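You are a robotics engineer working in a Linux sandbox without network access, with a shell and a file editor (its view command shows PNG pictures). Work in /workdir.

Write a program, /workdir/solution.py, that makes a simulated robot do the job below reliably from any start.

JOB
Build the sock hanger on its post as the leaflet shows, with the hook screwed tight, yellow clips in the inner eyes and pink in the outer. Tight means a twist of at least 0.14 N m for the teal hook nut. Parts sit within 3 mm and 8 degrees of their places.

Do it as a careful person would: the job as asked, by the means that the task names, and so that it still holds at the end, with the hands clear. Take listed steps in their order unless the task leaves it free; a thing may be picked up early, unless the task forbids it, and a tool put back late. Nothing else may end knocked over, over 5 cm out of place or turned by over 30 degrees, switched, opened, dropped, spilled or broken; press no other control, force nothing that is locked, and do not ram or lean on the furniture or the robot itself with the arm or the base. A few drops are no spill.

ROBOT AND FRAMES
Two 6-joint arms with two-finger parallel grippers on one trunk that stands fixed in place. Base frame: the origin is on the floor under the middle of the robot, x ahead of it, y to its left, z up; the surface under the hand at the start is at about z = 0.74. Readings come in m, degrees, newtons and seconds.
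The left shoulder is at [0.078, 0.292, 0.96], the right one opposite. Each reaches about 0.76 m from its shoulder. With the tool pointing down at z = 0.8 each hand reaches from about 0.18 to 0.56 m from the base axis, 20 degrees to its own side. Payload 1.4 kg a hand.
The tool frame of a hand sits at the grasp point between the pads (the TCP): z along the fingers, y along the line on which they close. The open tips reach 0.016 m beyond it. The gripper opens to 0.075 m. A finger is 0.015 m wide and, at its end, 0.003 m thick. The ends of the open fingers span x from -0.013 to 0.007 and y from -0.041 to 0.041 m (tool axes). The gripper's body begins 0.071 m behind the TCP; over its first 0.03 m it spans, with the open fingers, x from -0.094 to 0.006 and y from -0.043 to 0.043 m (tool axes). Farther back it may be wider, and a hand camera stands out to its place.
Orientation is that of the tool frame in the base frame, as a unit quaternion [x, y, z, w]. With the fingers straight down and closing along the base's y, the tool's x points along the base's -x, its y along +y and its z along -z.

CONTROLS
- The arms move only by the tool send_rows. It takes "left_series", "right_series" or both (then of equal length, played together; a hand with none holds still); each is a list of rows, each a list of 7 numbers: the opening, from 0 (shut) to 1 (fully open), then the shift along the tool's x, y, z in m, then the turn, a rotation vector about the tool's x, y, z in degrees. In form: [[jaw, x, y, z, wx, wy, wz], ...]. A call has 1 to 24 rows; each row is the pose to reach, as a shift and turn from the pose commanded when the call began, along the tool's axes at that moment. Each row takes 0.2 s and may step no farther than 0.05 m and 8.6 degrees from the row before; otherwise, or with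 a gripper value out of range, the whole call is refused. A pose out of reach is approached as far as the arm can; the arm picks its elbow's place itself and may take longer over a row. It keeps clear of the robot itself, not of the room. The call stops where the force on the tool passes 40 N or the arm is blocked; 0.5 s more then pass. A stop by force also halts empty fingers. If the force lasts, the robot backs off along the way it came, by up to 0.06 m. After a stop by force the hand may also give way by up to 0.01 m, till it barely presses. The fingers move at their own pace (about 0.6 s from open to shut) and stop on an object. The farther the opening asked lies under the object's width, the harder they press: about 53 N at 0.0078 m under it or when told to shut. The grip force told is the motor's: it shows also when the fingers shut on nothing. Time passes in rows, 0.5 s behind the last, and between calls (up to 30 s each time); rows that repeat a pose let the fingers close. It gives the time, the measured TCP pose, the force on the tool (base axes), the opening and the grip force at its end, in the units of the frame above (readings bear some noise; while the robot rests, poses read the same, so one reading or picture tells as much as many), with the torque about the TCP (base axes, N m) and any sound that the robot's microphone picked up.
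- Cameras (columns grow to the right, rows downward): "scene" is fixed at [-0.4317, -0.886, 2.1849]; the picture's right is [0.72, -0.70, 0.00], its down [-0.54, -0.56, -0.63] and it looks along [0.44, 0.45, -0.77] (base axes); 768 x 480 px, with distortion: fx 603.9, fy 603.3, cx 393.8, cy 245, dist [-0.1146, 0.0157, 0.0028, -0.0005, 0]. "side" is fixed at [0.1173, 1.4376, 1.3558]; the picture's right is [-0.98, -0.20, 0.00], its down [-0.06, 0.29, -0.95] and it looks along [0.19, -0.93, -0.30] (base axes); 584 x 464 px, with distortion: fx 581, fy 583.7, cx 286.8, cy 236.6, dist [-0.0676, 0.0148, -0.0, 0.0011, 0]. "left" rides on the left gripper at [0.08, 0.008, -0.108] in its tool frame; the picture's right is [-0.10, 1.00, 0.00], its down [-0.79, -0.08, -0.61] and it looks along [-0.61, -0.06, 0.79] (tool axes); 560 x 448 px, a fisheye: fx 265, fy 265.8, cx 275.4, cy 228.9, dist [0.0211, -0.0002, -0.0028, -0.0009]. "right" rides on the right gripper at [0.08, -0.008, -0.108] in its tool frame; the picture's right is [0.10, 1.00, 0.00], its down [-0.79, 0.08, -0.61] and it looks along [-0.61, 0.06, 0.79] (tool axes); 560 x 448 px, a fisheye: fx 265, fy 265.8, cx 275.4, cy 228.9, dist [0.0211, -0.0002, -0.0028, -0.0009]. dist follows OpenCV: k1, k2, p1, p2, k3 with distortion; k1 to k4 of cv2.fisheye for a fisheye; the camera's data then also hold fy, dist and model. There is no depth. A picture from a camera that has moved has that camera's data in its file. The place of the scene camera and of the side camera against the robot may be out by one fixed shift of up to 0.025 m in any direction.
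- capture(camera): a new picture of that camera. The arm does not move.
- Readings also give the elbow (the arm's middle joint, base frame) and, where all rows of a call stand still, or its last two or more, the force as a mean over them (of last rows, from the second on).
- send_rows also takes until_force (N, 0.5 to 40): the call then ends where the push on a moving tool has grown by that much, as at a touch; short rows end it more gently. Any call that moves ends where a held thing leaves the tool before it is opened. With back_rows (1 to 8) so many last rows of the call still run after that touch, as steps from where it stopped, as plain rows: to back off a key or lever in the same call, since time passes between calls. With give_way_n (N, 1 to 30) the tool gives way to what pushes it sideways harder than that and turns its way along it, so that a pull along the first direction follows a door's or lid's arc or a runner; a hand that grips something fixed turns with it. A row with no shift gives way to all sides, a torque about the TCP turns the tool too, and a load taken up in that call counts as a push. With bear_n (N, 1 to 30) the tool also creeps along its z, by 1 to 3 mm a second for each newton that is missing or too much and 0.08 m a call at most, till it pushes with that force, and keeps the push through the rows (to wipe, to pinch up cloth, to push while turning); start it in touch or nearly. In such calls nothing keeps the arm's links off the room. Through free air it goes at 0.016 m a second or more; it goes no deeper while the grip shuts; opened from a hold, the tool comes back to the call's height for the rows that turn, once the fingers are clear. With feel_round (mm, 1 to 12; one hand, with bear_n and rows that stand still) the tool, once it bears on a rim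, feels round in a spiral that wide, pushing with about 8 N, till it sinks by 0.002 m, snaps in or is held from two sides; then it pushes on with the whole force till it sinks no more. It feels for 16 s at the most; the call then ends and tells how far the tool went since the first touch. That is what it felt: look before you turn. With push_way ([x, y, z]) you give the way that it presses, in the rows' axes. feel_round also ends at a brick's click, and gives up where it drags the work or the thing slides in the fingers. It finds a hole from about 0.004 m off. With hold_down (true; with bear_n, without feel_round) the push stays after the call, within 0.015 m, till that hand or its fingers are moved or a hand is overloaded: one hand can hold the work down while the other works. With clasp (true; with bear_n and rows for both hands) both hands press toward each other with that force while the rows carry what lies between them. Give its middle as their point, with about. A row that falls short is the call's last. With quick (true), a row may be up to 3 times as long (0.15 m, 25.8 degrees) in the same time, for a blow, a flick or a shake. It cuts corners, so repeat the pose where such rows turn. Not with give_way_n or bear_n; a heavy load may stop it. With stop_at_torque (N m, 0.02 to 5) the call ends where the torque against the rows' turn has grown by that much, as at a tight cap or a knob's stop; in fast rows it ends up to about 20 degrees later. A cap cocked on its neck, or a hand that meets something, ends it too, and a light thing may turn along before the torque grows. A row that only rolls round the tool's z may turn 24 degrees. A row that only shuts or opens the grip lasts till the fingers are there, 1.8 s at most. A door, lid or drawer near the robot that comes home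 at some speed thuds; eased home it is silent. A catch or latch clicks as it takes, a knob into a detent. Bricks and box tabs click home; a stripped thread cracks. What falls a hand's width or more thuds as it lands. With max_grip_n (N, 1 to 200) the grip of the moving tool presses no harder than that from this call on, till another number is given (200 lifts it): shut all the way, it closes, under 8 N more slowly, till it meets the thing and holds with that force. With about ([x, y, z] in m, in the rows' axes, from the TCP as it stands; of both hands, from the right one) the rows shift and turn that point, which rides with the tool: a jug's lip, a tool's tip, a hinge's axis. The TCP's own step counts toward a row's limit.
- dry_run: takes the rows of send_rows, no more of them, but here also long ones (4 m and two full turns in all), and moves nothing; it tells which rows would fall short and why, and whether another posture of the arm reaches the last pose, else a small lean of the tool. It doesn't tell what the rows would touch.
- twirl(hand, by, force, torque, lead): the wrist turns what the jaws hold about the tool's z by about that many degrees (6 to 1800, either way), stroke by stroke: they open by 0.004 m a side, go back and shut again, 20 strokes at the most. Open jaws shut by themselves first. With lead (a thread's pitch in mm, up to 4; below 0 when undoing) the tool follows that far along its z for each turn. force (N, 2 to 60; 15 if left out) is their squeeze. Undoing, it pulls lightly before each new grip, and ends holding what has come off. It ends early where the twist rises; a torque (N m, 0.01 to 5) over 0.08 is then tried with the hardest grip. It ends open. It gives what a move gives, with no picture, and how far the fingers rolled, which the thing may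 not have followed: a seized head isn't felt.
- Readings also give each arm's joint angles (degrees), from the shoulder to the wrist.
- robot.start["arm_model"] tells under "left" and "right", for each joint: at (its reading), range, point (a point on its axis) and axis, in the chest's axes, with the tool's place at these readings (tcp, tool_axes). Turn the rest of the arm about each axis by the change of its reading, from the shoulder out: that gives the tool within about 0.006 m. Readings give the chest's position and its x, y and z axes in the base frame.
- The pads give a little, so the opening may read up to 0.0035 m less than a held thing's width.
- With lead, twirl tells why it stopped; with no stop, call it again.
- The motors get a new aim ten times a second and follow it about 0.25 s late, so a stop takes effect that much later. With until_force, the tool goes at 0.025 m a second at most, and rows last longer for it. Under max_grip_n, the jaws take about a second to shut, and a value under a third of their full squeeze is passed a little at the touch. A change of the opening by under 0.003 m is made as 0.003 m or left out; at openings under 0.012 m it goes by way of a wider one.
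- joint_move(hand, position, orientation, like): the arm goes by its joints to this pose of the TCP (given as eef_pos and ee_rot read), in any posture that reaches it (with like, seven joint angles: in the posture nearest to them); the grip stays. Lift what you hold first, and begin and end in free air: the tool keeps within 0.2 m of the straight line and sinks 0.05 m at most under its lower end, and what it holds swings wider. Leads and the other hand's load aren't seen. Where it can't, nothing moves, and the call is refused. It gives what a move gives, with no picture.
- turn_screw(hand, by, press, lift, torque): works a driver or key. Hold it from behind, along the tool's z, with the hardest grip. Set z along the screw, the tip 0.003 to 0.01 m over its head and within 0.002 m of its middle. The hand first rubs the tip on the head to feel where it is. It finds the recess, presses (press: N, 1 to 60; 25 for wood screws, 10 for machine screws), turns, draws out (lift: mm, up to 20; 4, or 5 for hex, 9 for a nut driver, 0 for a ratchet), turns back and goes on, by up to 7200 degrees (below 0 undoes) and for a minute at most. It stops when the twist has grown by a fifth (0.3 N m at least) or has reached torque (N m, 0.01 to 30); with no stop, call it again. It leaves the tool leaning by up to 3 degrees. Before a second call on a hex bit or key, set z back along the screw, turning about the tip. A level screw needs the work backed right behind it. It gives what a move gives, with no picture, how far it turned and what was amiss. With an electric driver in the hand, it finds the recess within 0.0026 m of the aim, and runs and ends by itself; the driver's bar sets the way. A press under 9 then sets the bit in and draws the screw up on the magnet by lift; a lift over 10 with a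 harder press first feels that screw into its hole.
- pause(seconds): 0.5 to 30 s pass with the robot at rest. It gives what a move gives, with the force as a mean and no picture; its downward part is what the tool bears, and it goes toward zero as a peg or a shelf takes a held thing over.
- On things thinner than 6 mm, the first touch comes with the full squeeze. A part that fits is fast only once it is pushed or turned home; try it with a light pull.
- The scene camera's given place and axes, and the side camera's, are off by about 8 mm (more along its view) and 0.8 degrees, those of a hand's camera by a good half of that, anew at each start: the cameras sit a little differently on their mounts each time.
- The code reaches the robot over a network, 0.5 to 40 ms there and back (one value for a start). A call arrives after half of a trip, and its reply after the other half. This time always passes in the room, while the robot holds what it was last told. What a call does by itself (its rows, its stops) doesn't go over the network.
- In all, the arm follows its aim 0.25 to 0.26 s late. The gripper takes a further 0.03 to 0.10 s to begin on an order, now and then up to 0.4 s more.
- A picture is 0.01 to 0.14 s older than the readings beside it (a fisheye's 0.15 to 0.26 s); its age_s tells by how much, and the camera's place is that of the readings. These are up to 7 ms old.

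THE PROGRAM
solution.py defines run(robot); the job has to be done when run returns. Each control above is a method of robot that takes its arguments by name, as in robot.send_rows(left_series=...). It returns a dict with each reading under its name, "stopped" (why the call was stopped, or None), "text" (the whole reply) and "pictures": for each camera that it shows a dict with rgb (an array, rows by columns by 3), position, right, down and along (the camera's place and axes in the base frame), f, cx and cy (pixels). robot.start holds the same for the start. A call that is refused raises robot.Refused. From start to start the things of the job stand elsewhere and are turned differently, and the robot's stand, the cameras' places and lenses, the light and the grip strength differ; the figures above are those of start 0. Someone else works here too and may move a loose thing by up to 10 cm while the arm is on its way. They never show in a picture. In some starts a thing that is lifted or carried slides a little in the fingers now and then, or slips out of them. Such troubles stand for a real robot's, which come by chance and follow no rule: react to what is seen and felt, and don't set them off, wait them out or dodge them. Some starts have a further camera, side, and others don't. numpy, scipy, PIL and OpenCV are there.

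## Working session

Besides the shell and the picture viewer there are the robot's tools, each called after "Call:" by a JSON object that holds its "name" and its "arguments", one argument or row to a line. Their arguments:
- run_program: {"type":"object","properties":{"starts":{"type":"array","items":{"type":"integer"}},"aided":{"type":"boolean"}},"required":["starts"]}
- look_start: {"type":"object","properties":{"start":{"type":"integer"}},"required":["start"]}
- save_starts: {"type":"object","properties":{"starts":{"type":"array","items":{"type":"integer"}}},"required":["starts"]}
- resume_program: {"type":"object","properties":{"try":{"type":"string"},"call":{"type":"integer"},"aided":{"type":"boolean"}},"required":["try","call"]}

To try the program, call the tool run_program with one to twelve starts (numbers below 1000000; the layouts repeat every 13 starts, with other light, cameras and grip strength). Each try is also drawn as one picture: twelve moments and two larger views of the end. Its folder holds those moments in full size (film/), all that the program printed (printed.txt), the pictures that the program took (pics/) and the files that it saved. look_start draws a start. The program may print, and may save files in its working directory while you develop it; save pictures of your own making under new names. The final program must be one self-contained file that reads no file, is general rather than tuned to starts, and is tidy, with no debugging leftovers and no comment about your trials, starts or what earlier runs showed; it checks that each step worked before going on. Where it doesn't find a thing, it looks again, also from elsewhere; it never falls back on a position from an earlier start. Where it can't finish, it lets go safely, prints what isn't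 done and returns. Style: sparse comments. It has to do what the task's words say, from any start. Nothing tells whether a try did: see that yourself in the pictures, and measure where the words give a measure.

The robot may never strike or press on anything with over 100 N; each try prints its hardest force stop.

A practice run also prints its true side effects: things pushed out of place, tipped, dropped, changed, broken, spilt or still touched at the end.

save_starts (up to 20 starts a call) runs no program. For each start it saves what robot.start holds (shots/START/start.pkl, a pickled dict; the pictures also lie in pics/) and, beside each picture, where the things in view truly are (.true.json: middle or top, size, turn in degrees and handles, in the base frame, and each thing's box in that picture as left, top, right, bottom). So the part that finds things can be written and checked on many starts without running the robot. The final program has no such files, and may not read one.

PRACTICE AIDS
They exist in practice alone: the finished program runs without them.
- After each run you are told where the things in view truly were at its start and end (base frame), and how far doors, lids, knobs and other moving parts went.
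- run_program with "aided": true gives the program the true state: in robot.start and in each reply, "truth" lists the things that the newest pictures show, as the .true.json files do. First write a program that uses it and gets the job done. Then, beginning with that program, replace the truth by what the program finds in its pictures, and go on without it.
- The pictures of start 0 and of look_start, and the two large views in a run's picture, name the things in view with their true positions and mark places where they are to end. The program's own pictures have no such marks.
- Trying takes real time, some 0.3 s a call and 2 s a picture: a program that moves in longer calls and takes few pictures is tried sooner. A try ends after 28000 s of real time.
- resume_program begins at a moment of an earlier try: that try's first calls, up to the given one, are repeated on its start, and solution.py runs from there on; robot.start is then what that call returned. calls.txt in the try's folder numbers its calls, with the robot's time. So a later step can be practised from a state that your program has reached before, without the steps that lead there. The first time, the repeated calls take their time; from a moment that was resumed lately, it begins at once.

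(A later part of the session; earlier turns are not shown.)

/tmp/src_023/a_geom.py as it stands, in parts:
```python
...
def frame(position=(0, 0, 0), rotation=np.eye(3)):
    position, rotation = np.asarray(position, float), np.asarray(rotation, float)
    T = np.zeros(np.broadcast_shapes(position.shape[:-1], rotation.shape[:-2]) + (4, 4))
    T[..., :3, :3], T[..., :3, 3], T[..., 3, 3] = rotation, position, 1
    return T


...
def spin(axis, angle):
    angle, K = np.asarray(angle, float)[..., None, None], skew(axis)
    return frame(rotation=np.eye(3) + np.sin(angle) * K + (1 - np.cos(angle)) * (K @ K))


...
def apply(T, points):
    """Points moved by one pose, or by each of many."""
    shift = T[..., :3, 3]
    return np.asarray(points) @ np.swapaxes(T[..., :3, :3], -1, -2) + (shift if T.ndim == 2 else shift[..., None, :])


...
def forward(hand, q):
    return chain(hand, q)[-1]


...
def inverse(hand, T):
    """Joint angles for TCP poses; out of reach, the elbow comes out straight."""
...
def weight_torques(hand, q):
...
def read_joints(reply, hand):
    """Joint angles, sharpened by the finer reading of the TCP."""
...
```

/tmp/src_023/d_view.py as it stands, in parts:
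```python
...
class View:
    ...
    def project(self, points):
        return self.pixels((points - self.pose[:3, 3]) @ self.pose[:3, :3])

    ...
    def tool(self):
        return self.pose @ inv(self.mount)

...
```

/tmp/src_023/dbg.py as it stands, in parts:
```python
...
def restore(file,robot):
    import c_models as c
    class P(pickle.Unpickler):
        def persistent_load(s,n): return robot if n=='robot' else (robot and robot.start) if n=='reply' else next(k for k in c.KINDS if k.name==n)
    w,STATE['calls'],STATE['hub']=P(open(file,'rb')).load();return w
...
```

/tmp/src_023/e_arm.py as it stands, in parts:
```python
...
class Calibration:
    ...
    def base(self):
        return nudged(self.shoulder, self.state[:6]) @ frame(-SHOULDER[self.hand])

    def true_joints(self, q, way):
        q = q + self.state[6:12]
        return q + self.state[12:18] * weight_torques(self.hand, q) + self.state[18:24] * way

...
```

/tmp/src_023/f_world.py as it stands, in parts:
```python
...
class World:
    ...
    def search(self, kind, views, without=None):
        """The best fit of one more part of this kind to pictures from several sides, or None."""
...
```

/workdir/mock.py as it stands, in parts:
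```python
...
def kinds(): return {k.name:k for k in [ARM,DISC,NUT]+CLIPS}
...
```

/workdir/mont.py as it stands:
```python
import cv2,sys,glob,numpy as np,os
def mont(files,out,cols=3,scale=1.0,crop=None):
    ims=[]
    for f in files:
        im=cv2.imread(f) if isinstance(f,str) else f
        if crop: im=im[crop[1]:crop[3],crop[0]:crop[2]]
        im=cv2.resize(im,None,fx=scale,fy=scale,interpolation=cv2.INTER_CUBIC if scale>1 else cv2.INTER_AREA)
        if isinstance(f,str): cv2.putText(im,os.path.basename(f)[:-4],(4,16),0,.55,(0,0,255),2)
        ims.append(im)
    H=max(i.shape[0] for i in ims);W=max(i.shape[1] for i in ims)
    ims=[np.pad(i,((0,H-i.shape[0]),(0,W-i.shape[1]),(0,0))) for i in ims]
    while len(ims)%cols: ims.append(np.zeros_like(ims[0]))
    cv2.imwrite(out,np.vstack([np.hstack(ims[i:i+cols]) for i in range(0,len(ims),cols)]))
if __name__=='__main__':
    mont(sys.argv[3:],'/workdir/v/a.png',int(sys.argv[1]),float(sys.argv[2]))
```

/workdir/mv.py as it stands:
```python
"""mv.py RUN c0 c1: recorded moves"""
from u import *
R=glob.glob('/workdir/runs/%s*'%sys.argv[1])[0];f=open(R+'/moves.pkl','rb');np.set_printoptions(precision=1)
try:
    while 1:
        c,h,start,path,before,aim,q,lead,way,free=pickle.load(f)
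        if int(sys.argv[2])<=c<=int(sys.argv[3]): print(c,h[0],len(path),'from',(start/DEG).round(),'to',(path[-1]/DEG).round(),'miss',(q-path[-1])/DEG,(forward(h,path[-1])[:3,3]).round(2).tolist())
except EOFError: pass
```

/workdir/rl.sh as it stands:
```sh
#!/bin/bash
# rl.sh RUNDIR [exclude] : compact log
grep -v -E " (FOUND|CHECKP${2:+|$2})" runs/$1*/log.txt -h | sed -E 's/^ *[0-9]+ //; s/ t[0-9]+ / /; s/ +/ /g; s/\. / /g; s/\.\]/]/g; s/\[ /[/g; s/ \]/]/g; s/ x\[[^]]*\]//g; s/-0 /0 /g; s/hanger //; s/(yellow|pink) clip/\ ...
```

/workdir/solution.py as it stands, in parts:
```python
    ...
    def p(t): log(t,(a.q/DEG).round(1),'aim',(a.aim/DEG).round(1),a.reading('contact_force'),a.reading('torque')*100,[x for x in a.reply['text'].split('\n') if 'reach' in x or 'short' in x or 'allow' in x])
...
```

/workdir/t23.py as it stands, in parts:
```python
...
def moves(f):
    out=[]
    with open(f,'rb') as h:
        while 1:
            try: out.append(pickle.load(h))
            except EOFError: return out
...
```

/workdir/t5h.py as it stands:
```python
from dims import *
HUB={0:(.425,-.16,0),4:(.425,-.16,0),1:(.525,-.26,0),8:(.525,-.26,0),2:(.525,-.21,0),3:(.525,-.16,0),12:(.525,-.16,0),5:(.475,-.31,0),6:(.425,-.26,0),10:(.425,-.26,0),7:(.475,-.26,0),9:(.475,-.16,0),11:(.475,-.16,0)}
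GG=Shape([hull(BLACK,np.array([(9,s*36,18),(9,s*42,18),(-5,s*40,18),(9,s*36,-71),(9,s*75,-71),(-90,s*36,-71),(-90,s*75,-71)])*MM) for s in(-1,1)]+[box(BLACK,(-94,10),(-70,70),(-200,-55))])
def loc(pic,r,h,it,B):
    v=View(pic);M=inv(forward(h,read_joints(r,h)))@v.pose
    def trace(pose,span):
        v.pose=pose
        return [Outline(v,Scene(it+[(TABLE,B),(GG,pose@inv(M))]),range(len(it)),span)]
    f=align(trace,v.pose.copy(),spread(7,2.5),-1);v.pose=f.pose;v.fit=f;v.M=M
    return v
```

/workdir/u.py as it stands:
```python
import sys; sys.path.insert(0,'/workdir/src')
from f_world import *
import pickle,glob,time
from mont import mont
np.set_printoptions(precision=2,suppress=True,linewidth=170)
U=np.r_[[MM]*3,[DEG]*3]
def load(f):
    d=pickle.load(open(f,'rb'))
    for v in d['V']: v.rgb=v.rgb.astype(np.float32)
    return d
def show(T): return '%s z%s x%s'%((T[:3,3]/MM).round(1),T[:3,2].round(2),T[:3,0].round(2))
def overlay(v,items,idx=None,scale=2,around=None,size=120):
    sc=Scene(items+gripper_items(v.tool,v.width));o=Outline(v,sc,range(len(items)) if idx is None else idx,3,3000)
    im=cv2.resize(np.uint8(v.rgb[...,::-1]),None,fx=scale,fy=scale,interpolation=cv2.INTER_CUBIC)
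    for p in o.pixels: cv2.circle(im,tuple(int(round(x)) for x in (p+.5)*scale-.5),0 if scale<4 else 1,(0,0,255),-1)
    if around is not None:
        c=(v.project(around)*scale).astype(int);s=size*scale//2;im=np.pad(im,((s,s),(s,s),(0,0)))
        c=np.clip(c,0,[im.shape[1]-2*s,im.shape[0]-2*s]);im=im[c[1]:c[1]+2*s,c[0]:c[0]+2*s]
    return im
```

```bash
cd /workdir; cut -c1-260 runs/024_start3/log.txt
```

```text
  20 c3 t11 go [-24.9  49.5  48.9  68.7  17.    0.8] aim [-24.8  50.7  47.5  69.4  17.4   0.4] [-4.5  2.  -1.7] [ 1. -1. -1.] ["right joints allow a turn about the tool's z of: [120.0, -120.0]"]
  26 c4 t16 go [-25.1  50.3  48.2  80.3  17.1   0. ] aim [-25.1  50.7  47.5  86.6  17.   -0.4] [ 0.7 -0.4 -1.4] [-16. -36.   1.] ["right joints allow a turn about the tool's z of: [120.0, -120.0]"]
  31 c5 t21 go [-24.9  50.   47.8  69.9  16.6  77.1] aim [-24.8  49.3  47.5  69.4  16.6  77.4] [ 2.2 -0.2  0. ] [-2.  6.  1.] ["right joints allow a turn about the tool's z of: [40.0, -30.0]"]
  37 c6 t25 go [-25.1  50.   47.6  80.2  17.3  76.8] aim [-25.1  50.   48.5  86.6  17.4  76.6] [-8.7  2.9 -4.2] [-16. -44.   1.] ["right joints allow a turn about the tool's z of: [40.0, 0.0]"]
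  44 c7 t30 go [-24.8  46.5  64.5  67.3   4.9 -73.8] aim [-24.8  45.3  65.5  66.4   4.6 -74.4] [ 2.1 -0.7  0. ] [ 3.  3. -5.] ["right joints allow a turn about the tool's z of: [200.0, -40.0]"]
  50 c8 t35 go [-25.   60.2  37.3  76.9  16.9  76.8] aim [-25.1  60.7  37.5  86.6  17.4  77.4] [-5.2  1.2 -3. ] [-19. -58.   6.] ["right joints allow a turn about the tool's z of: [40.0, 0.0]"]
  52 c8 t35 pause [-25.1  60.3  37.1  77.   17.   76.9] aim [-25.1  60.7  37.5  86.6  17.4  77.4] [-6.2  1.3 -2.5] [-27. -61.   2.] []
  54 c9 t39 again [-25.1  60.3  37.   77.   17.   76.9] aim [-25.1  60.7  37.5  86.6  17.4  77.4] [-5.6  2.6 -2.6] [-22. -59.   5.] ["right joints allow a turn about the tool's z of: [40.0, 0.0]"]
  54 c9 t39 every row is in reach
  58 c10 t43 go [-24.9  59.7  36.7  70.7  16.9  77.3] aim [-24.8  59.3  38.5  69.4  17.   77.4] [-1.6  1.3 -0.3] [-2.  1.  2.] ["right joints allow a turn about the tool's z of: [40.0, -10.0]"]
  63 c11 t48 go [-25.1  61.   38.5  77.4  17.3  77. ] aim [-25.1  60.7  38.5  86.6  17.4  76.6] [-3.9  0.7 -3. ] [-25. -61.  -2.] ["right joints allow a turn about the tool's z of: [40.0, 0.0]"]
  67 c12 t53 go [-25.   60.1  36.8  70.2  16.7  39.8] aim [-24.8  59.3  37.5  69.4  16.6  39.6] [ 6.6 -1.8  1.4] [ 2.  7. -1.] ["right joints allow a turn about the tool's z of: [80.0, -160.0]"]
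  71 c13 t57 go [-25.   59.6  37.6  77.3  17.3  40.3] aim [-25.   59.3  38.5  86.6  17.4  40.4] [-6.3  2.2 -3.7] [-24. -62.   3.] ["right joints allow a turn about the tool's z of: [70.0, -10.0]"]
  75 c14 t62 go [-25.   60.3  38.   69.6   0.1  77. ] aim [-25.   60.7  38.5  69.4  -0.4  77.4] [-5.8  2.4 -1.4] [-4.  0.  0.] ["right joints allow a turn about the tool's z of: [40.0, -10.0]"]
  80 c15 t66 go [-25.1  59.2  39.   78.3   0.1  77. ] aim [-25.   59.3  38.   86.6  -0.4  77. ] [-3.2  2.6 -2.3] [-23. -44.  -2.] ["right joints allow a turn about the tool's z of: [40.0, 0.0]"]
  83 c16 t71 go [-24.9  60.6  37.4  69.9 -16.6  77. ] aim [-24.8  60.7  37.5  69.4 -17.4  77. ] [-1.3  0.1  0.5] [ 0. -2. -1.] ["right joints allow a turn about the tool's z of: [40.0, -10.0]"]
  89 c17 t76 go [-25.1  59.3  39.   78.8 -17.   77.1] aim [-25.1  59.3  38.5  86.6 -17.4  77. ] [-4.3  3.4 -1.7] [-23. -45.   2.] ["right joints allow a turn about the tool's z of: [40.0, 0.0]"]
```

```bash
cd /workdir; cat > t42.py <<'E'
import sys;sys.path.insert(0,'/workdir/src')
from j_build import *
import glob
for R in sorted(glob.glob('runs/02[23]*')):
    f=sorted(glob.glob(R+'/cp/*.pkl'),key=lambda s:int(s.split('/')[-1][:-4]))[-1]
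    w=restore(f,None)
    for a in w.arms:
        c=a.calibration;q=np.radians([-25,60,38,77,17,77])
        print(R[-11:],a.hand[0],'off',(c.state[6:12]/DEG).round(1),'true-read',((c.true_joints(q,0)-q)/DEG).round(1),'sag',(c.state[12:18]/DEG).round(2).tolist())
print(weight_torques('right',q))
E
python3 t42.py; ./rl.sh 023_start3 "confirm|TRUTH|twist|line|board" | grep -E "^c1[4-5][0-9] look"; python3 mv.py 023_start9 40 48; python3 mv.py 023_start4 200 208
```

```text
/022_start0 l off [-0.7  0.6  0.3 -0.5  0.2 -1.3] true-read [-0.7  0.9  0.4 -0.5 -0.1 -1.3] sag [0.0, 0.02, 0.02, 0.17, 1.5, 0.0]
/022_start0 r off [0.2 0.2 0.5 2.8 0.5 4.8] true-read [0.2 0.6 0.7 2.8 0.4 4.8] sag [0.0, 0.04, 0.03, 0.43, 0.61, 0.0]
022_start10 l off [-0.  -0.2  0.4  1.9  0.6  2.7] true-read [-0.   0.3 -0.   2.   0.6  2.7] sag [0.0, 0.05, -0.1, 0.7, 0.18, 0.0]
022_start10 r off [ 0.2  0.2 -0.1  0.2  1.1 -1.3] true-read [ 0.2  0.7 -0.4  0.2  1.  -1.3] sag [0.0, 0.05, -0.05, 0.39, 0.69, 0.0]
/022_start3 l off [ 0.1  0.9  0.   1.7  1.4 -3.2] true-read [ 0.1  1.1  0.4  1.8  1.3 -3.2] sag [0.0, 0.02, 0.07, 0.36, 0.51, 0.0]
/022_start3 r off [ 0.6 -0.1 -0.   5.7 -1.1 -3. ] true-read [ 0.6  0.9 -0.6  5.7 -1.2 -3. ] sag [0.0, 0.09, -0.12, 0.28, 0.35, 0.0]
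/022_start7 l off [ 0.4 -0.  -0.4 -0.1  0.4  1.3] true-read [0.4 0.2 0.1 0.  0.4 1.3] sag [0.0, 0.02, 0.1, 0.76, 0.11, -0.0]
/022_start7 r off [0.3 0.4 0.  2.8 0.  0.7] true-read [ 0.3  0.8 -0.   2.8 -0.1  0.7] sag [0.0, 0.03, -0.01, 0.61, 0.78, -0.0]
/023_start3 l off [-0.   0.3 -0.4  1.5  1.4 -3.3] true-read [-0.   0.5  0.5  1.5  1.3 -3.3] sag [0.0, 0.02, 0.19, 0.28, 0.76, 0.0]
/023_start3 r off [-0.1  0.7 -0.3  4.7 -1.2 -3. ] true-read [-0.1  0.9  0.2  4.7 -1.3 -3. ] sag [0.0, 0.02, 0.11, 0.28, 0.6, -0.0]
/023_start4 l off [ 0.1  0.3 -0.2 -0.9 -2.1  0.5] true-read [ 0.1  0.6 -0.3 -0.8 -2.   0.5] sag [0.0, 0.02, -0.01, 0.49, -0.54, -0.0]
/023_start4 r off [ 0.3 -0.1  0.1 -4.2  1.8 -2.6] true-read [ 0.3  0.5  0.1 -4.1  1.7 -2.6] sag [0.0, 0.05, -0.0, 0.42, 0.24, -0.0]
/023_start7 l off [-0.1  0.7 -0.3  0.2  0.4  1.2] true-read [-0.1  0.8 -0.2  0.3  0.4  1.2] sag [0.0, 0.01, 0.02, 0.44, 0.05, 0.0]
/023_start7 r off [-0.3  0.3  0.   2.7  0.   0.7] true-read [-0.3  0.8  0.   2.7 -0.1  0.7] sag [0.0, 0.04, 0.01, 0.33, 0.4, -0.0]
/023_start9 l off [-0.1  0.9 -0.7  2.6 -1.3  2.2] true-read [-0.1  0.9 -0.4  2.7 -1.4  2.2] sag [0.0, -0.0, 0.07, 0.44, 0.48, -0.0]
/023_start9 r off [-0.   0.2  0.  -1.7 -0.4  0.3] true-read [-0.   0.6  0.  -1.7 -0.4  0.3] sag [0.0, 0.04, -0.01, 0.38, 0.42, 0.0]
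[ 0.  11.4  4.7  0.1 -0.2 -0. ]
c144 look r 0.91 136 span 9 [-1.8 -0.1 0.2 0.1 0 -0]
c146 look r 0.89 194 span 9 [0.6 1.4 0 0 -0.2 0]
c155 look r 0.93 143 span 9 [-0.6 1.4 -0.2 0.1 -0.1 0]
c158 look r 0.95 139 span 9 [-1.5 -0.3 0.3 0 0.1 0]
41 r 3 from [-16.   9. 152.  -9.  12.  17.] to [-17.  14. 151. -14.  12.  17.] miss [-0.1  0.3 -0.  -0.1  0.1 -0.3] [0.33, -0.4, 0.77]
43 r 4 from [-17.  14. 151. -14.  12.  17.] to [-22.  10. 156. -16.   9.  12.] miss [ 0.2  0.1 -0.2 -0.1  0.3  0.2] [0.3, -0.41, 0.77]
44 r 4 from [-22.  10. 156. -16.  10.  13.] to [-22.   2. 154.  -6.   9.  12.] miss [-0.1  0.1 -0.   0.1  0.  -0.2] [0.3, -0.41, 0.8]
46 r 4 from [-22.   2. 154.  -6.   9.  12.] to [-31.  -4. 156.  -2.   5.   5.] miss [ 8.2  5.4 -1.1 -3.7  4.2  7.2] [0.27, -0.44, 0.81]
48 r 4 from [-22.   1. 155.  -6.   9.  12.] to [-32.  -1. 153.  -2.   4.   4.] miss [ 0.2 -0.2  0.1  0.3  0.2 -0.1] [0.29, -0.45, 0.81]
201 r 3 from [ -4.  61.  59.  69.   2. -31.] to [ -4.  63.  59.  68.   2. -31.] miss [-0.  -0.2 -0.   0.   0.1 -0.1] [0.48, -0.35, 0.77]
203 r 4 from [ -4.  63.  59.  67.   2. -31.] to [ -2.  73.  39.  78.   2. -30.] miss [-0.  -0.2 -1.9  0.6 -0.2  0.1] [0.5, -0.34, 0.77]
204 r 3 from [ -2.  73.  37.  79.   2. -30.] to [ -2.  71.  35.  83.   2. -30.] miss [ 0.1  0.4 -1.5  1.   0.1 -0.1] [0.5, -0.34, 0.8]
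206 r 4 from [ -2.  72.  34.  84.   2. -30.] to [ -2.  69.  31.  86.   2. -30.] miss [-0.1  1.9 -3.1  1.7 -0.1 -0. ] [0.51, -0.34, 0.84]
208 r 4 from [ -2.  71.  28.  88.   2. -30.] to [ -2.  66.  31.  86.   2. -30.] miss [ 0.1 -0.1  0.8 -1.   0.   0. ] [0.52, -0.34, 0.86]
```

```bash
cd /workdir; cat > t42.py <<'E'
import sys;sys.path.insert(0,'/workdir/src')
from j_build import *
import glob
from t5h import HUB as HUBS
for R,n,qs in (('023_start3',3,[[-25.1,50.3,48.2,80.3,17,0],[-25,60.2,37.3,76.9,17,77],[-25.5,66.1,31.6,73.9,13,74],[-9,54.1,45.5,78.9,11,-88]]),('022_start3',3,[[-10,65.2,26.3,67.3,18,96]]),('022_start0',0,[[16,57,23.6,74.2,-59,-93],[10,59.3,41.7,80.1,-72,-103]]),('023_start4',4,[[-2,71,28,87.7,2,-30]])):
    f=sorted(glob.glob('runs/'+R+'/cp/*.pkl'),key=lambda s:int(s.split('/')[-1][:-4]))[0]
    w=restore(f,None);c=w.arms[1].calibration
    print(R,'board est',gap(inv(c.base()),frame(HUBS[n]))/U,(c.state[6:12]/DEG).round(1))
    for q in np.radians(qs):
        T=frame(HUBS[n])@c.tool(q,0*q)
        print('   ',q/DEG,'->',inverse('right',T)/DEG,gap(T,forward('right',q))/U)
E
python3 t42.py
```

```text
023_start3 board est [-27.2   1.4  -8.    0.1   0.4   0.3] [-0.   1.2 -0.   3.1 -1.2 -3. ]
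    [-25.1  50.3  48.2  80.3  17.    0. ] -> [-24.2  59.1  32.9  92.   15.5  -1.7] [ 3.1  9.7 -1.5  3.8  4.6  2.5]
    [-25.   60.2  37.3  76.9  17.   77. ] -> [-24.1  72.9  13.8  93.1  15.6  75.3] [ 0.2 12.8 -5.8  3.7  4.7  2.6]
    [-25.5  66.1  31.6  73.9  13.   74. ] -> [-24.7  75.9  13.8  87.2  11.7  72.2] [-0.2 12.8 -6.7  3.5  4.7  2.7]
    [ -9.   54.1  45.5  78.9  11.  -88. ] -> [ -8.6  66.5  22.8  94.2   9.7 -90.3] [ 4.   6.1 -6.5  2.2  5.2  2.6]
022_start3 board est [-28.9   2.4  -7.8   0.2   0.5   0.4] [-0.   1.  -0.1  3.2 -1.3 -3. ]
    [-10.   65.2  26.3  67.3  18.   96. ] -> [-9.7 72.7 13.8 77.9 16.8 93.6] [ -1.1   7.1 -14.6   1.5   6.1   2.8]
022_start0 board est [-28.8   4.1  -6.4   0.2   0.8   0. ] [ 0.   0.7 -0.2  2.2  0.5  4.4]
    [ 16.   57.   23.6  74.2 -59.  -93. ] -> [ 15.6  63.   13.8  82.4 -57.7 -89.5] [  4.9  -5.4 -12.9  -2.5   6.9  -2.6]
    [  10.    59.3   41.7   80.1  -72.  -103. ] -> [  9.7  70.7  20.3  94.2 -70.5 -99.4] [ 3.  -4.9 -7.7 -2.8  7.1 -1.4]
023_start4 board est [  9.7 -13.   -3.9  -0.3   0.5  -0.6] [-0.1 -0.4 -0.3 -3.7  1.8 -2.6]
    [ -2.   71.   28.   87.7   2.  -30. ] -> [ -1.   61.6  46.   75.1   3.4 -32.1] [ 1.3  2.8 -1.2 -1.3 -4.   3.2]
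```

```bash
cd /workdir; cat vc.py | head -30; cat > t43.py <<'E'
"""true vs read tool poses from the looks of a run -> /tmp/looks_RUN.pkl"""
from u import *
import re
from t5h import HUB as HUBS
def looks(run):
    R='/workdir/runs/'+run;n=int(run.split('start')[1])%13
    calls=[];
    for l in open(R+'/log.txt'):
        m=re.match(r' *\d+ c(\d+) t\d+ look (\w) ([\d.]+) (\d+)',l)
        if m and (not calls or calls[-1][0]!=int(m[1])): calls.append((int(m[1]),m[2],float(m[3]),int(m[4])))
    rep={}
    for b in open(R+'/replies.txt').read().split('--- ')[1:]:
        c=int(b.split()[0])
        for h in HANDS:
            a=re.search(h+r'_joint angles: (\[.*\])',b);p=re.search(h+r'_eef_pos: (\[.*\])',b)
            if a: rep[c,h[0]]=read_joints({h+'_joint angles':eval(a[1]),h+'_eef_pos':np.array(eval(p[1]))},h)
    ways={};f=open(R+'/moves.pkl','rb');w={'l':np.zeros(6),'r':np.zeros(6)}
    try:
        while 1:
            c,h,*_,way,free=pickle.load(f);w[h[0]]=np.where(way==0,w[h[0]],way);ways[c,h[0]]=w[h[0]]
    except EOFError: pass
    out=[]
    for (c,h,share,count),f in zip(calls,sorted(glob.glob(R+'/views/*.pkl'))):
        v=pickle.load(open(f,'rb'))
        if share>.75 and count>120:
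            out.append((c,h,rep[max(k for k in rep if k[1]==h and k[0]<=c)],ways[max(k for k in ways if k[1]==h and k[0]<=c)],frame(HUBS[n])@v.tool,count))
    return out
if __name__=='__main__':
  for run in sys.argv[1:]:
    L=looks(run);pickle.dump(L,open('/tmp/looks_%s.pkl'%run,'wb'));print(run,len(L))
    last=None
    for c,h,q,way,T,count in [x for x in L if x[1]=='r'][:90]:
        if last is not None and abs(q-last).max()<25*DEG: continue
        last=q;F=forward('right',q);g=gap(T,F);Rz=spin(EZ,-q[0])[:3,:3]
        print(c,(q/DEG).round(),'rad',np.r_[Rz@g[:3]/MM,Rz@g[3:]/DEG],'dq',(inverse('right',T)-q)/DEG)
E
python3 t43.py 023_start3 023_start9 | cut -c1-150
```

```text
"""vc.py RUNDIR scale mode call... : views by call number; mode: p plain, f full, t/w/y/k masks"""
from u import *
from f_world import *
def views(R):
    calls=[]
    for l in open(R+'/log.txt'):
        w=l.split()
        if len(w)>3 and w[3]=='look' and int(w[1][1:]) not in calls: calls.append(int(w[1][1:]))
    return dict(zip(calls,sorted(glob.glob(R+'/views/*.pkl'))))
def load(R,c):
    V=views(R);k=max(x for x in V if x<=c);v=pickle.load(open(V[k],'rb'));v.rgb=v.rgb.astype(np.float32);return v
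if __name__=='__main__':
    R=glob.glob('/workdir/runs/%s*'%sys.argv[1])[0];sc=float(sys.argv[2]);mode=sys.argv[3];ims=[]
    for c in sys.argv[4:]:
        v=load(R,int(c));im=v.rgb.astype(np.uint8)
        for m,col in (('t',TEAL),('w',WHITE),('y',YELLOW),('k',PINK)):
            if m in mode:
                cs,_=cv2.findContours(np.uint8(v.mask(col)),cv2.RETR_LIST,cv2.CHAIN_APPROX_NONE);im=np.ascontiguousarray(im);cv2.drawContours(im,cs,-1,(255,0,0),1)
        im=im[:,:,::-1] if 'f' in mode else im[40:340,110:450,::-1]
        im=cv2.resize(np.ascontiguousarray(im),None,fx=sc,fy=sc,interpolation=cv2.INTER_CUBIC);cv2.putText(im,c,(5,20),0,.6,(0,255,255),2);ims.append(im)
    mont(ims,'/workdir/v/a.png',min(len(ims),int(1420/ims[0].shape[1])),1)
023_start3 31
19 [-26.  31.  87.  48.  10.  82.] rad [-7.35  9.43 -7.18  0.98  5.68  2.64] dq [ 0.72  4.02 -5.53  6.92 -1.36 -1.71]
21 [-28.  49.  58.  70. -11. -62.] rad [-2.11 13.86 -3.59  1.16  4.38  2.71] dq [ 1.32  5.84 -9.59  8.41 -1.24 -1.39]
23 [-11.  41.  74.  59.   1.  31.] rad [-2.94  2.98 -2.88  0.98  5.31  2.51] dq [ 0.16  5.49 -8.26  8.08 -1.14 -2.28]
25 [   2.   40.   77.   67.    8. -107.] rad [ 1.41  2.76 -5.57  1.6   5.08  2.27] dq [-0.19  5.   -7.45  7.19 -1.27 -2.66]
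42 [  5.  48.  80.  55.  11. -50.] rad [ 1.84 -0.85 -0.74  1.43  5.38  2.2 ] dq [-0.39  4.93 -8.37  8.32 -1.18 -2.75]
84 [ 24.  30. 104.  32.  -4. -24.] rad [-1.62 -9.08 -4.26  0.14  5.04  2.71] dq [-1.32  4.16 -5.93  7.11 -0.86 -3.94]
100 [  9.  24. 119.  34.   5. 102.] rad [-3.8  -0.66 -5.19  1.13  5.25  2.82] dq [-0.77  4.05 -5.06  5.97 -1.17 -3.57]
109 [ 29.  34. 106.  42.  12. -58.] rad [ 0.62 -9.92 -2.44  1.13  5.39  2.29] dq [-1.75  3.81 -5.42  6.17 -0.8  -4.17]
144 [-32.  47.  63.  68.   5.  72.] rad [-8.02 12.85 -3.33  1.46  5.5   2.67] dq [ 1.12  5.19 -8.03  8.22 -1.5  -1.57]
146 [-22.  46.  65.  67.   4. -74.] rad [-1.24  9.51 -5.47  1.46  5.31  2.38] dq [ 0.71  5.59 -8.79  8.39 -1.47 -1.69]
155 [ -13.   40.   79.   60.   19. -100.] rad [ 0.27  7.59 -7.79  1.59  6.05  2.23] dq [ 0.44  4.84 -7.18  7.79 -1.54 -1.94]
158 [-23.  34.  81.  56.  16.  85.] rad [-7.87 11.17 -7.13  1.11  6.17  2.8 ] dq [ 0.94  4.44 -6.08  7.33 -1.35 -1.79]
166 [-31.  50.  55.  75.   5.  77.] rad [-8.76 12.14 -2.99  1.53  5.51  2.62] dq [ 1.    5.75 -9.23  8.85 -1.5  -1.7 ]
169 [-19.  46.  65.  68.  10. -73.] rad [-1.4   8.91 -5.69  1.57  5.64  2.3 ] dq [ 0.64  5.55 -8.65  8.45 -1.56 -1.73]
183 [-30.  19. 107.  26.  -4. -15.] rad [-18.35  11.   -10.91  -0.11   5.21   1.79] dq [ 1.59  1.08 -0.24  4.37 -0.05 -0.2 ]
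189 [-11.  51.  59.  73.  23. -84.] rad [-12.74   7.79  -6.42   1.87   6.31   1.11] dq [ 0.45  2.69 -3.56  6.82 -1.81 -0.94]
192 [-24.  49.  57.  68.  16.  69.] rad [-21.34   9.84  -5.12   1.34   6.13   1.77] dq [ 0.73  1.52 -1.49  5.83 -1.43 -1.  ]
198 [-18.  56.  65.  62.  13. -97.] rad [-15.73  12.84  -5.57   1.77   5.71   1.55] dq [ 1.02  1.65 -1.99  5.88 -1.76 -0.75]
023_start9 229
8 [ 0. 11. 94. 70. -0.  0.] rad [ 0.95 -0.26  1.92  0.2  -1.78 -0.48] dq [-0.19 -1.47  1.18 -1.49 -0.17  0.31]
19 [-27.  27.  93.  52.   9.  78.] rad [ 1.03 -4.38  2.65  0.83 -1.75 -0.38] dq [-1.   -1.49  1.84 -2.16 -0.92 -0.51]
21 [-30.  43.  71.  66. -13. -39.] rad [ 2.19 -1.37  0.6   0.51 -1.77 -0.28] dq [-0.39 -1.39  2.06 -2.41 -0.52 -0.1 ]
23 [ -6.  36.  84.  59.   2. -13.] rad [ 1.18 -0.63 -0.1   0.53 -1.7  -0.55] dq [-0.36 -1.35  1.92 -2.27 -0.54  0.2 ]
25 [-12.  35.  83.  68.   5.  90.] rad [ 1.44 -1.05  0.82  0.58 -1.98 -0.15] dq [-0.4  -1.64  2.34 -2.7  -0.56 -0.3 ]
38 [-15.   5. 153.  -7.  12.  18.] rad [ 0.45 -1.76  4.5   0.76 -1.8  -0.25] dq [-0.97 -1.89  1.31 -1.25 -1.04 -0.23]
53 [-48.  16. 130.  29. -50. 101.] rad [-0.52 -6.12  2.42  0.63 -1.39 -0.16] dq [-1.39 -0.52  0.62 -0.08 -0.75 -1.83]
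78 [-15.  18. 107.  54.  -7. -80.] rad [ 0.17 -1.13  1.53  0.66 -1.88 -0.48] dq [-0.53 -1.69  1.82 -2.   -0.67 -0.03]
80 [-16.  20. 104.  50.  16.  51.] rad [ 0.84 -0.89  1.83  0.74 -1.89 -0.16] dq [-0.51 -1.63  1.76 -2.09 -0.78 -0.27]
84 [ -9.  27. 121.   8.  20.  36.] rad [-0.11 -1.41  4.43  0.73 -1.8  -0.22] dq [-0.55 -1.6   1.8  -2.   -0.81  0.02]
95 [ 42.  18. 126.  29.  36.  93.] rad [-0.2   2.55  2.39  0.14 -1.98 -0.42] dq [ 0.45 -1.49  1.64 -1.5  -0.03  1.08]
103 [ 30.  27. 114.  41.  -4. -97.] rad [ 0.5   4.27  1.78 -0.15 -1.86 -0.21] dq [ 0.81 -1.52  1.91 -2.33  0.14  1.03]
113 [ 10.  22. 123.  36.   4.  69.] rad [ 0.89 -1.11  2.19  0.36 -1.87 -0.52] dq [-0.43 -1.64  1.73 -1.95 -0.36  0.09]
123 [ 40.  26. 127.  33.  23. -80.] rad [ 0.11  3.83  0.17  0.09 -2.02 -0.57] dq [ 0.68 -1.07  1.4  -1.83 -0.19  1.35]
142 [ 1. 39. 99. 28. 59. 72.] rad [-1.61  1.68  3.33  0.71 -2.1   0.08] dq [ 0.02 -1.98  2.56 -2.48 -0.71  0.24]
149 [54. 54. 66. 49. 16. 52.] rad [ 1.5   2.07  0.57 -0.1  -1.39 -0.46] dq [ 0.29 -1.05  1.96 -2.1   0.26  0.74]
158 [ 20.  43.  73.  46.  -8. -24.] rad [ 0.28  3.12  1.79 -0.03 -1.37 -0.25] dq [ 0.4  -1.41  2.22 -2.27  0.23  0.61]
168 [50. 43. 86. 38. 15. 48.] rad [ 1.47  2.25  1.25  0.   -1.45 -0.42] dq [ 0.3  -0.96  1.54 -1.85  0.15  0.73]
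178 [15. 43. 73. 55. 18. 58.] rad [ 0.08  0.27  2.4   0.32 -1.76 -0.35] dq [-0.08 -1.86  2.74 -2.55 -0.27  0.33]
210 [43. 60. 55. 66. -1. 43.] rad [ 1.74  0.98 -1.31 -0.21 -1.46 -0.5 ] dq [ 0.15 -1.44  2.84 -2.87  0.2   0.65]
221 [  31.   34.   88.   60.    0. -105.] rad [-0.16  5.03  1.67  0.02 -1.8  -0.23] dq [ 0.71 -1.7   2.4  -2.49 -0.02  0.94]
253 [22. 46. 63. 76. -1. 54.] rad [ 1.68  1.88  0.06 -0.06 -1.83 -0.21] dq [ 0.25 -1.74  2.72 -2.82  0.04  0.45]
255 [ 36.  27.  90.  58.  -1. -75.] rad [ 0.16  3.72  1.36 -0.06 -1.56 -0.51] dq [ 0.58 -1.36  1.78 -1.99  0.18  1.08]
318 [ 47.  60.  55.  58.  -7. -35.] rad [ 0.78  2.84 -1.27 -0.27 -1.39 -0.35] dq [ 0.41 -1.54  3.24 -3.18  0.37  0.72]
322 [ 13.  23. 103.  48.  -5. -33.] rad [ 0.59  1.73  1.86  0.08 -1.83 -0.31] dq [ 0.22 -1.62  1.82 -2.08 -0.01  0.54]
338 [12. 36. 76. 65.  1. 84.] rad [ 0.2   1.18  2.71  0.29 -1.7  -0.16] dq [ 0.05 -1.77  2.35 -2.27 -0.27  0.23]
341 [ 19.  32.  80.  60. -10. -69.] rad [ 0.22  1.13  2.08 -0.03 -1.58 -0.42] dq [ 0.18 -1.59  2.11 -2.22  0.12  0.6 ]
369 [10. 33. 81. 58. -4. 64.] rad [-0.24 -2.53  2.89  0.15 -1.69 -0.45] dq [-0.4  -1.85  2.39 -2.23 -0.15  0.07]
371 [ 19.  28.  85.  56. -11. -68.] rad [ 0.07  1.    2.41  0.03 -1.6  -0.49] dq [ 0.15 -1.58  2.01 -2.14  0.09  0.64]
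405 [ 8. 40. 69. 69. -5. 74.] rad [ 0.47 -2.01  2.12  0.1  -1.66 -0.48] dq [-0.31 -1.82  2.55 -2.4  -0.1   0.18]
409 [ 13.  31.  83.  60. -23. -81.] rad [-0.26  0.16  2.75 -0.01 -1.59 -0.5 ] dq [ 0.04 -1.8   2.27 -2.3   0.07  0.59]
515 [ 17.  35.  80.  54. -16. -50.] rad [ 0.19  1.73  2.61  0.07 -1.61 -0.17] dq [ 0.21 -1.66  2.21 -2.26  0.02  0.4 ]
522 [22. 35. 74. 69. 19. 91.] rad [ 0.1   0.73  2.6   0.23 -1.85 -0.35] dq [ 0.01 -1.92  2.53 -2.34 -0.21  0.4 ]
```

```bash
cd /workdir; ./rl.sh 023_start7 "twist|board" | awk '{c=substr($1,2)+0} c>=412 && c<=493' | grep -v -E "look" | cut -c1-125
```

```text
c413 cf yellow 0.85 63 abs 0.00 [-0.3 -0.1 -0.6 0.1 -0.3 0]
c413 TRUTH [54 52 804] yaw -165 tilt 0 m-t [1.8 -1 -0.6]
c413 STEP yellow [15.2 -259.1 816.6] z[0 0 1] right at [15 -260 831] tilt 7 head -90 c4.4 None
c418 cf yellow 1.00 37 abs 0.00 [0.8 0.4 0.3 0.2 0 -0]
c420 cf yellow 0.94 31 abs 0.00 [-0.1 0.1 -0.1 0.5 -0.5 0]
c422 grip 27.8 of 21.2 miss [0.3 1.1 -1.5]
c422 MISHAP the yellow was not caught
c429 cf yellow 0.94 67 abs 0.00 [0.1 -0.4 -0.5 -0.7 0.3 0]
c429 STEP yellow [16 -259 816.3] z[0 0 1] right at [16 -256 829] tilt 24 head 87 c4.9 None
c432 cf yellow 1.00 28 abs 0.00 [-0.1 -0.3 0.9 0.1 -0.2 0]
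c434 cf yellow 0.93 26 abs 0.00 [0 0 0.4 0.8 0 0]
c436 grip 27.8 of 21.2 miss [-0.6 0.4 -1.1]
c436 MISHAP the yellow was not caught
c443 cf yellow 1.00 64 abs 0.00 [0.1 0.4 -0.5 1.1 -0.3 -0]
c443 STEP yellow [16 -258.9 817.1] z[-0.01 -0.03 1] right at [16 -258 834] tilt 2 head 80 c8.7 [51.2 -54.6 826.7] z[-0.02 -0.
c446 cf yellow 1.00 32 abs 0.00 [0.1 0 0.2 -0.4 0 -0]
c448 cf yellow 0.91 32 abs 0.00 [0 -0.3 0.7 -0.5 0.4 0]
c450 grip 20.0 of 21.2 miss [0.8 -0.4 -1.7]
c452 cf yellow 0.61 35 abs 0.00 [0.1 0.3 -0.6 0.1 -0.1 -0]
c452 cf yellow 0.62 35 abs 0.00 [0.1 0.5 -1 -1.1 -0.9 0]
c452 TRUTH [13 -258 863] yaw -90 tilt 1 m-t [1.3 -0.2 0.4]
c456 cf yellow 0.76 41 abs 0.01 [0 -0.2 -0.5 -0.6 -0.3 -0]
c456 cf yellow 0.76 42 abs 0.01 [-0.1 -0.2 -0.6 -0.6 -0.3 -0]
c456 TRUTH [50 -57 876] yaw 80 tilt 3 m-t [1 0.9 0.2]
c458 cf yellow 0.69 38 abs 0.00 [0 -0.1 -0.4 -0.5 -0.5 -0]
c458 cf yellow 0.68 39 abs 0.00 [0 -0.2 -0.6 0.1 0.3 0]
c458 TRUTH [52 -55 865] yaw 79 tilt 3 m-t [0.2 0 0.9]
c458 cf arm 0.96 104 abs 0.00 [0.1 0 -0.7 -1.4 0.9 0.1]
c458 line 60 [1.4 0 -0] [1.6 -1.3]
c460 cf yellow 0.69 35 abs 0.00 [-0.2 -0.5 -0.7 -2.4 0.7 0]
c460 cf yellow 0.89 40 abs 0.00 [-0.3 -1 -0.9 -8.4 1.3 0.2]
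c460 SLID [-1.1 0.1 0.8 -1.7 -8.3 -0.1]
c460 TRUTH [51 -56 849] yaw 80 tilt 2 m-t [-0.2 -3.4 0.9]
c460 cf arm 0.99 110 abs 0.00 [-0.2 0.2 -0.4 -0.9 0.6 0.1]
c460 line 46 [-1.1 -8.2 -1.6] [-6.9 1.3]
c463 cf yellow 0.80 35 abs 0.00 [0 0.1 0.3 -1.4 0.8 -0]
c463 TRUTH [51 -49 875] yaw 80 tilt 8 m-t [-0.5 -4.6 0.5]
c465 cf yellow 0.76 31 abs 0.00 [-0.1 -0.2 -0.1 -1.2 0.4 0]
c465 cf yellow 0.74 32 abs 0.00 [0 0.2 0.5 -1.4 0.5 0]
c465 TRUTH [52 -50 865] yaw 80 tilt 10 m-t [-0.8 -4.6 -0.7]
c465 cf arm 0.96 105 abs 0.01 [-0.1 -0.1 -0.1 -0.5 0.2 0]
c465 line 60 [0.2 -0.2 -1.5] [0.3 -0.3]
c466 BOARD MOVED [0 0 -3] 0.0
c467 cf yellow 0.79 34 abs 0.00 [-0.2 -0.2 -0.3 -1.2 0.7 -0]
c467 TRUTH [55 -51 859] yaw 80 tilt 9 m-t [-1.1 -4.4 0]
c467 cf arm 0.89 101 abs 0.00 [0.5 1 -1 0 0.8 0.7]
c467 line 46 [2.5 -2.7 8.7] [-0.1 -1.4]
c468 BOARD MOVED [0 0 3] 0.0
c470 cf yellow 0.74 31 abs 0.00 [0.1 0.1 0.4 -1.4 0.2 0]
c470 cf yellow 0.71 32 abs 0.00 [0.2 0.6 1.3 -1.7 0.4 0]
c470 TRUTH [54 -49 875] yaw 80 tilt 9 m-t [-0.5 -4.4 0.9]
c472 cf yellow 0.75 33 abs 0.00 [-0.2 -0.2 -0.3 -0.9 1.1 0]
c472 cf yellow 0.77 33 abs 0.00 [0.2 1 1.8 -1.1 1.9 0]
c472 TRUTH [51 -51 863] yaw 81 tilt 10 m-t [-0.8 -4.2 -0.4]
c472 cf arm 0.96 107 abs 0.00 [-0.2 -1.2 0.3 -0.3 -0.2 -0.1]
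c472 line 60 [-1.2 3.2 -2.4] [0.8 1]
c475 cf yellow 0.76 35 abs 0.00 [0.1 0.1 0.3 -1.2 0.5 0]
c475 cf yellow 0.76 35 abs 0.00 [0.2 0.6 1.2 -1.5 0.6 0]
c475 TRUTH [51 -54 865] yaw 80 tilt 9 m-t [-0.5 -4.1 0.7]
c475 cf arm 0.97 115 abs 0.00 [0 -0.4 0 -0.1 0 0]
c475 line 60 [-0.1 0 0.6] [-0.2 -0.4]
c476 BOARD MOVED [0 0 -4] 0.0
c477 cf yellow 0.78 36 abs 0.00 [-0.2 -0.2 -0.3 -1.3 0.6 -0]
c477 TRUTH [55 -54 858] yaw 81 tilt 9 m-t [-1 -4.1 -0.8]
c477 cf arm 0.90 105 abs 0.00 [0.2 1.4 -1.2 0.2 0.8 0.6]
c477 line 46 [3.4 -1.8 8.1] [-0.3 -1.9]
c478 BOARD MOVED [0 0 4] 0.0
c480 cf yellow 0.79 34 abs 0.00 [0.1 0.1 0.3 -1.2 0.1 0]
c480 TRUTH [53 -49 873] yaw 81 tilt 9 m-t [-0.2 -4.9 0.1]
c482 cf yellow 0.83 34 abs 0.00 [0 0.1 0.3 -1.3 0.6 0]
c482 TRUTH [54 -45 864] yaw 81 tilt 9 m-t [-0.7 -4.4 -0.3]
c482 cf arm 0.94 92 abs 0.03 [-0.2 -0.7 0.4 -0.2 -0.3 -0.1]
c482 line 60 [-0.3 0.2 -0.2] [0.2 0.6]
c483 BOARD MOVED [0 0 -4] 0.0
c484 cf yellow 0.79 33 abs 0.00 [0 0.2 0.4 0.2 0.1 -0]
c484 TRUTH [56 -45 859] yaw 81 tilt 9 m-t [-0.1 -4.4 -0.1]
c484 cf arm 0.94 100 abs 0.04 [0.3 0.5 -1 0.3 0.7 0.4]
c484 line 46 [3.1 -0.2 10.6] [1.3 -2.2]
c485 BOARD MOVED [0 0 4] 0.0
c487 cf yellow 0.76 35 abs 0.00 [-0.3 -0.3 -0.2 -1.1 0.8 0]
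c487 cf yellow 0.80 36 abs 0.00 [-0.1 0.1 0.3 -1.2 0 0]
c487 TRUTH [53 -50 872] yaw 76 tilt 7 m-t [-0.7 -4.2 -0.5]
c489 cf yellow 0.76 35 abs 0.00 [-0.2 -0.2 -0.1 -1.1 0.6 0]
c489 cf yellow 0.76 35 abs 0.00 [0 0.1 0.5 -1.3 0.6 0]
c489 TRUTH [53 -48 863] yaw 76 tilt 9 m-t [-0.9 -4 -0.1]
c489 cf arm 0.94 107 abs 0.02 [-0.1 -0.9 0.7 -0.4 -0.3 -0.2]
c489 line 60 [-0.6 1.8 -0.7] [0.5 0.3]
c490 BOARD MOVED [0 0 -5] 0.0
c491 cf yellow 0.74 32 abs 0.00 [-0.2 -0.2 -0.1 -1.1 0.5 0]
c491 cf yellow 0.73 32 abs 0.00 [-0.2 -0.2 -0.1 -1.1 0.6 0]
c491 TRUTH [57 -49 857] yaw 76 tilt 9 m-t [-1.3 -3.9 -0.7]
c491 cf arm 0.85 94 abs 0.01 [0.4 1.4 -1.3 0.3 0.7 0.6]
c491 line 46 [3.1 -1.3 8.7] [-0.1 -1.5]
c492 BOARD MOVED [0 0 5] 0.0
c492 MISHAP the yellow did not go in
```

```bash
cd /workdir; cat u.py; cat t40.py; for s in 4 9 7; do ./rl.sh 023_start$s "twist|board|look" | grep -A1 SLID | grep -v "^--" | cut -c1-100; done
```

```text
import sys; sys.path.insert(0,'/workdir/src')
from f_world import *
import pickle,glob,time
from mont import mont
np.set_printoptions(precision=2,suppress=True,linewidth=170)
U=np.r_[[MM]*3,[DEG]*3]
def load(f):
    d=pickle.load(open(f,'rb'))
    for v in d['V']: v.rgb=v.rgb.astype(np.float32)
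    return d
def show(T): return '%s z%s x%s'%((T[:3,3]/MM).round(1),T[:3,2].round(2),T[:3,0].round(2))
def overlay(v,items,idx=None,scale=2,around=None,size=120):
    sc=Scene(items+gripper_items(v.tool,v.width));o=Outline(v,sc,range(len(items)) if idx is None else idx,3,3000)
    im=cv2.resize(np.uint8(v.rgb[...,::-1]),None,fx=scale,fy=scale,interpolation=cv2.INTER_CUBIC)
    for p in o.pixels: cv2.circle(im,tuple(int(round(x)) for x in (p+.5)*scale-.5),0 if scale<4 else 1,(0,0,255),-1)
    if around is not None:
        c=(v.project(around)*scale).astype(int);s=size*scale//2;im=np.pad(im,((s,s),(s,s),(0,0)))
        c=np.clip(c,0,[im.shape[1]-2*s,im.shape[0]-2*s]);im=im[c[1]:c[1]+2*s,c[0]:c[0]+2*s]
    return im
"""replay of in-hand clip fits"""
from vc import *
from j_build import *
import re
np.set_printoptions(precision=1)
R=glob.glob('/workdir/runs/'+sys.argv[1])[0];V=views(R);L=[l.split(None,3)[1:] for l in open(R+'/log.txt') if len(l.split())>3]
cps=sorted(int(f.split('/')[-1][:-4]) for f in glob.glob(R+'/cp/*.pkl'))
for c0 in map(int,sys.argv[2:]):
    W=restore(R+'/cp/%d.pkl'%max(x for x in cps if x<=c0),None).world
    i=[k for k,l in enumerate(L) if l[0]=='c%d'%c0 and l[2].startswith('STEP')][0];pos=np.array(re.findall(r'-?\d+\.?\d*',L[i][2])[:3],float)*MM
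    p=min(W.parts,key=lambda p:np.linalg.norm(p.pose[:3,3]-pos));ks=[];on=False
    for l in L[i+1:]:
        if l[2].startswith(('seat','MISHAP','STEP')): break
        on|=l[2].startswith('grip')
        if on and l[2].startswith('TRUTH',3) or on and 'TRUTH' in l[2]: ks.append((int(l[0][1:]),re.search(r'tilt (\d+)',l[2])[1]))
    ks=list(dict(ks[::-1]).items())[::-1];hold=None;print('step',c0)
    for k,tilt in ks[:5]:
        v=load(R,k);T=v.tool
        P=shifted(p.pose,(72 if p.pose[2,2]>.6 else 28)*MM*EZ) if hold is None else T@hold
        tb=lever(P[:3,3]-T[:3,3])@np.kron(np.eye(2),T[:3,:3]);out=[]
        for sh,tu,span in ((((2,2,3),(1,1.5,1),14),) if hold is None else (((1,.4,1),(1.2,2.5,1.2),10),((5,.6,5),(4,12,4),30))):
            f=W.fit(p.kind,[v],P,tb@spread(sh,tu)@tb.T+doubt(p.kind,P,0,0),p,spans=(span,6,3));g=gap(inv(T)@unspun(p.kind,f.pose,P),inv(T)@P)/U
            out.append('s%.2f n%d d%s r%s tilt %.0f ab%.2f'%(f.share,f.count,g[:3],g[3:5],math.acos(f.pose[2,2])/DEG,W.absence(p.kind,[v],f.pose,p)))
        if hold is None: hold=inv(T)@f.pose
        print(' ',k,'T'+tilt,' | '.join(out).replace('  ',' '))
c189 SLID [-0.3 -0.2 1.8 0.3 2.1 -0.6]
c189 TRUTH [-95 -258 795] yaw 12 tilt 1 m-t [0.2 -2.1 -0.4]
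c278 SLID [1.8 -0.8 0.3 -2.9 -12.7 -3.9]
c278 TRUTH [-49 -253 818] yaw 74 tilt 68 m-t [0 -0.1 -0.8]
c55 SLID [-0.7 0 0.3 0.2 -3 0.2]
c55 TRUTH [-96 -259 854] yaw 121 tilt 0 m-t [-1.9 -0.5 -0.3]
c65 SLID [-0.2 -0.1 -0.5 -0.3 -2.3 -0.4]
c65 TRUTH [-96 -258 806] yaw 121 tilt 2 m-t [-2.2 -1.1 -0.4]
c68 SLID [0.5 -0.2 -0.3 0.2 0.8 0.3]
c68 TRUTH [-93 -258 807] yaw 121 tilt 5 m-t [-2.4 -0.4 -0.2]
c70 SLID [0.3 0.2 -0.1 -0.6 0.9 -0.8]
c70 TRUTH [-93 -259 796] yaw 121 tilt 5 m-t [-1.3 -0.5 1.7]
c92 SLID [1 0.7 3.9 -0.5 5.8 -1.2]
c92 TRUTH [-33 -246 848] yaw 41 tilt 84 m-t [-0.2 1 -1.8]
c460 SLID [-1.1 0.1 0.8 -1.7 -8.3 -0.1]
c460 TRUTH [51 -56 849] yaw 80 tilt 2 m-t [-0.2 -3.4 0.9]
c730 SLID [-0.7 -0.3 -1.5 -2.2 -12.3 -0.2]
c730 TRUTH [-97 -204 840] yaw 74 tilt 1 m-t [-1 -3.6 2]
```

```bash
cd /workdir; cat > t44.py <<'E'
"""zoomed held clip: plain and overlay.  t44.py RUN:call ..."""
from vc import *
from j_build import *
import mock
K=mock.kinds();ims=[]
for a in sys.argv[1:]:
    r,c=a.split(':');R=glob.glob('/workdir/runs/'+r)[0];v=load(R,int(c))
    n,T=min(v.parts,key=lambda p:np.linalg.norm((p[1]-v.tool)[:3,3]))
    items=[(K[n].shape,T)];mid=apply(T,[0,0,-.015])
    ims+=[overlay(v,items,[],4,mid,90) if 0 else None,overlay(v,items,None,4,mid,90)]
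    im=cv2.resize(np.uint8(v.rgb[...,::-1]),None,fx=4,fy=4,interpolation=cv2.INTER_CUBIC);c=(v.project(mid)*4).astype(int);ims[-2]=im[c[1]-180:c[1]+180,c[0]-180:c[0]+180]
mont(ims,'v/a.png',4,1)
E
python3 t44.py 023_start7:456 023_start7:460 023_start7:730 023_start9:65
```

```text
(no output)
```

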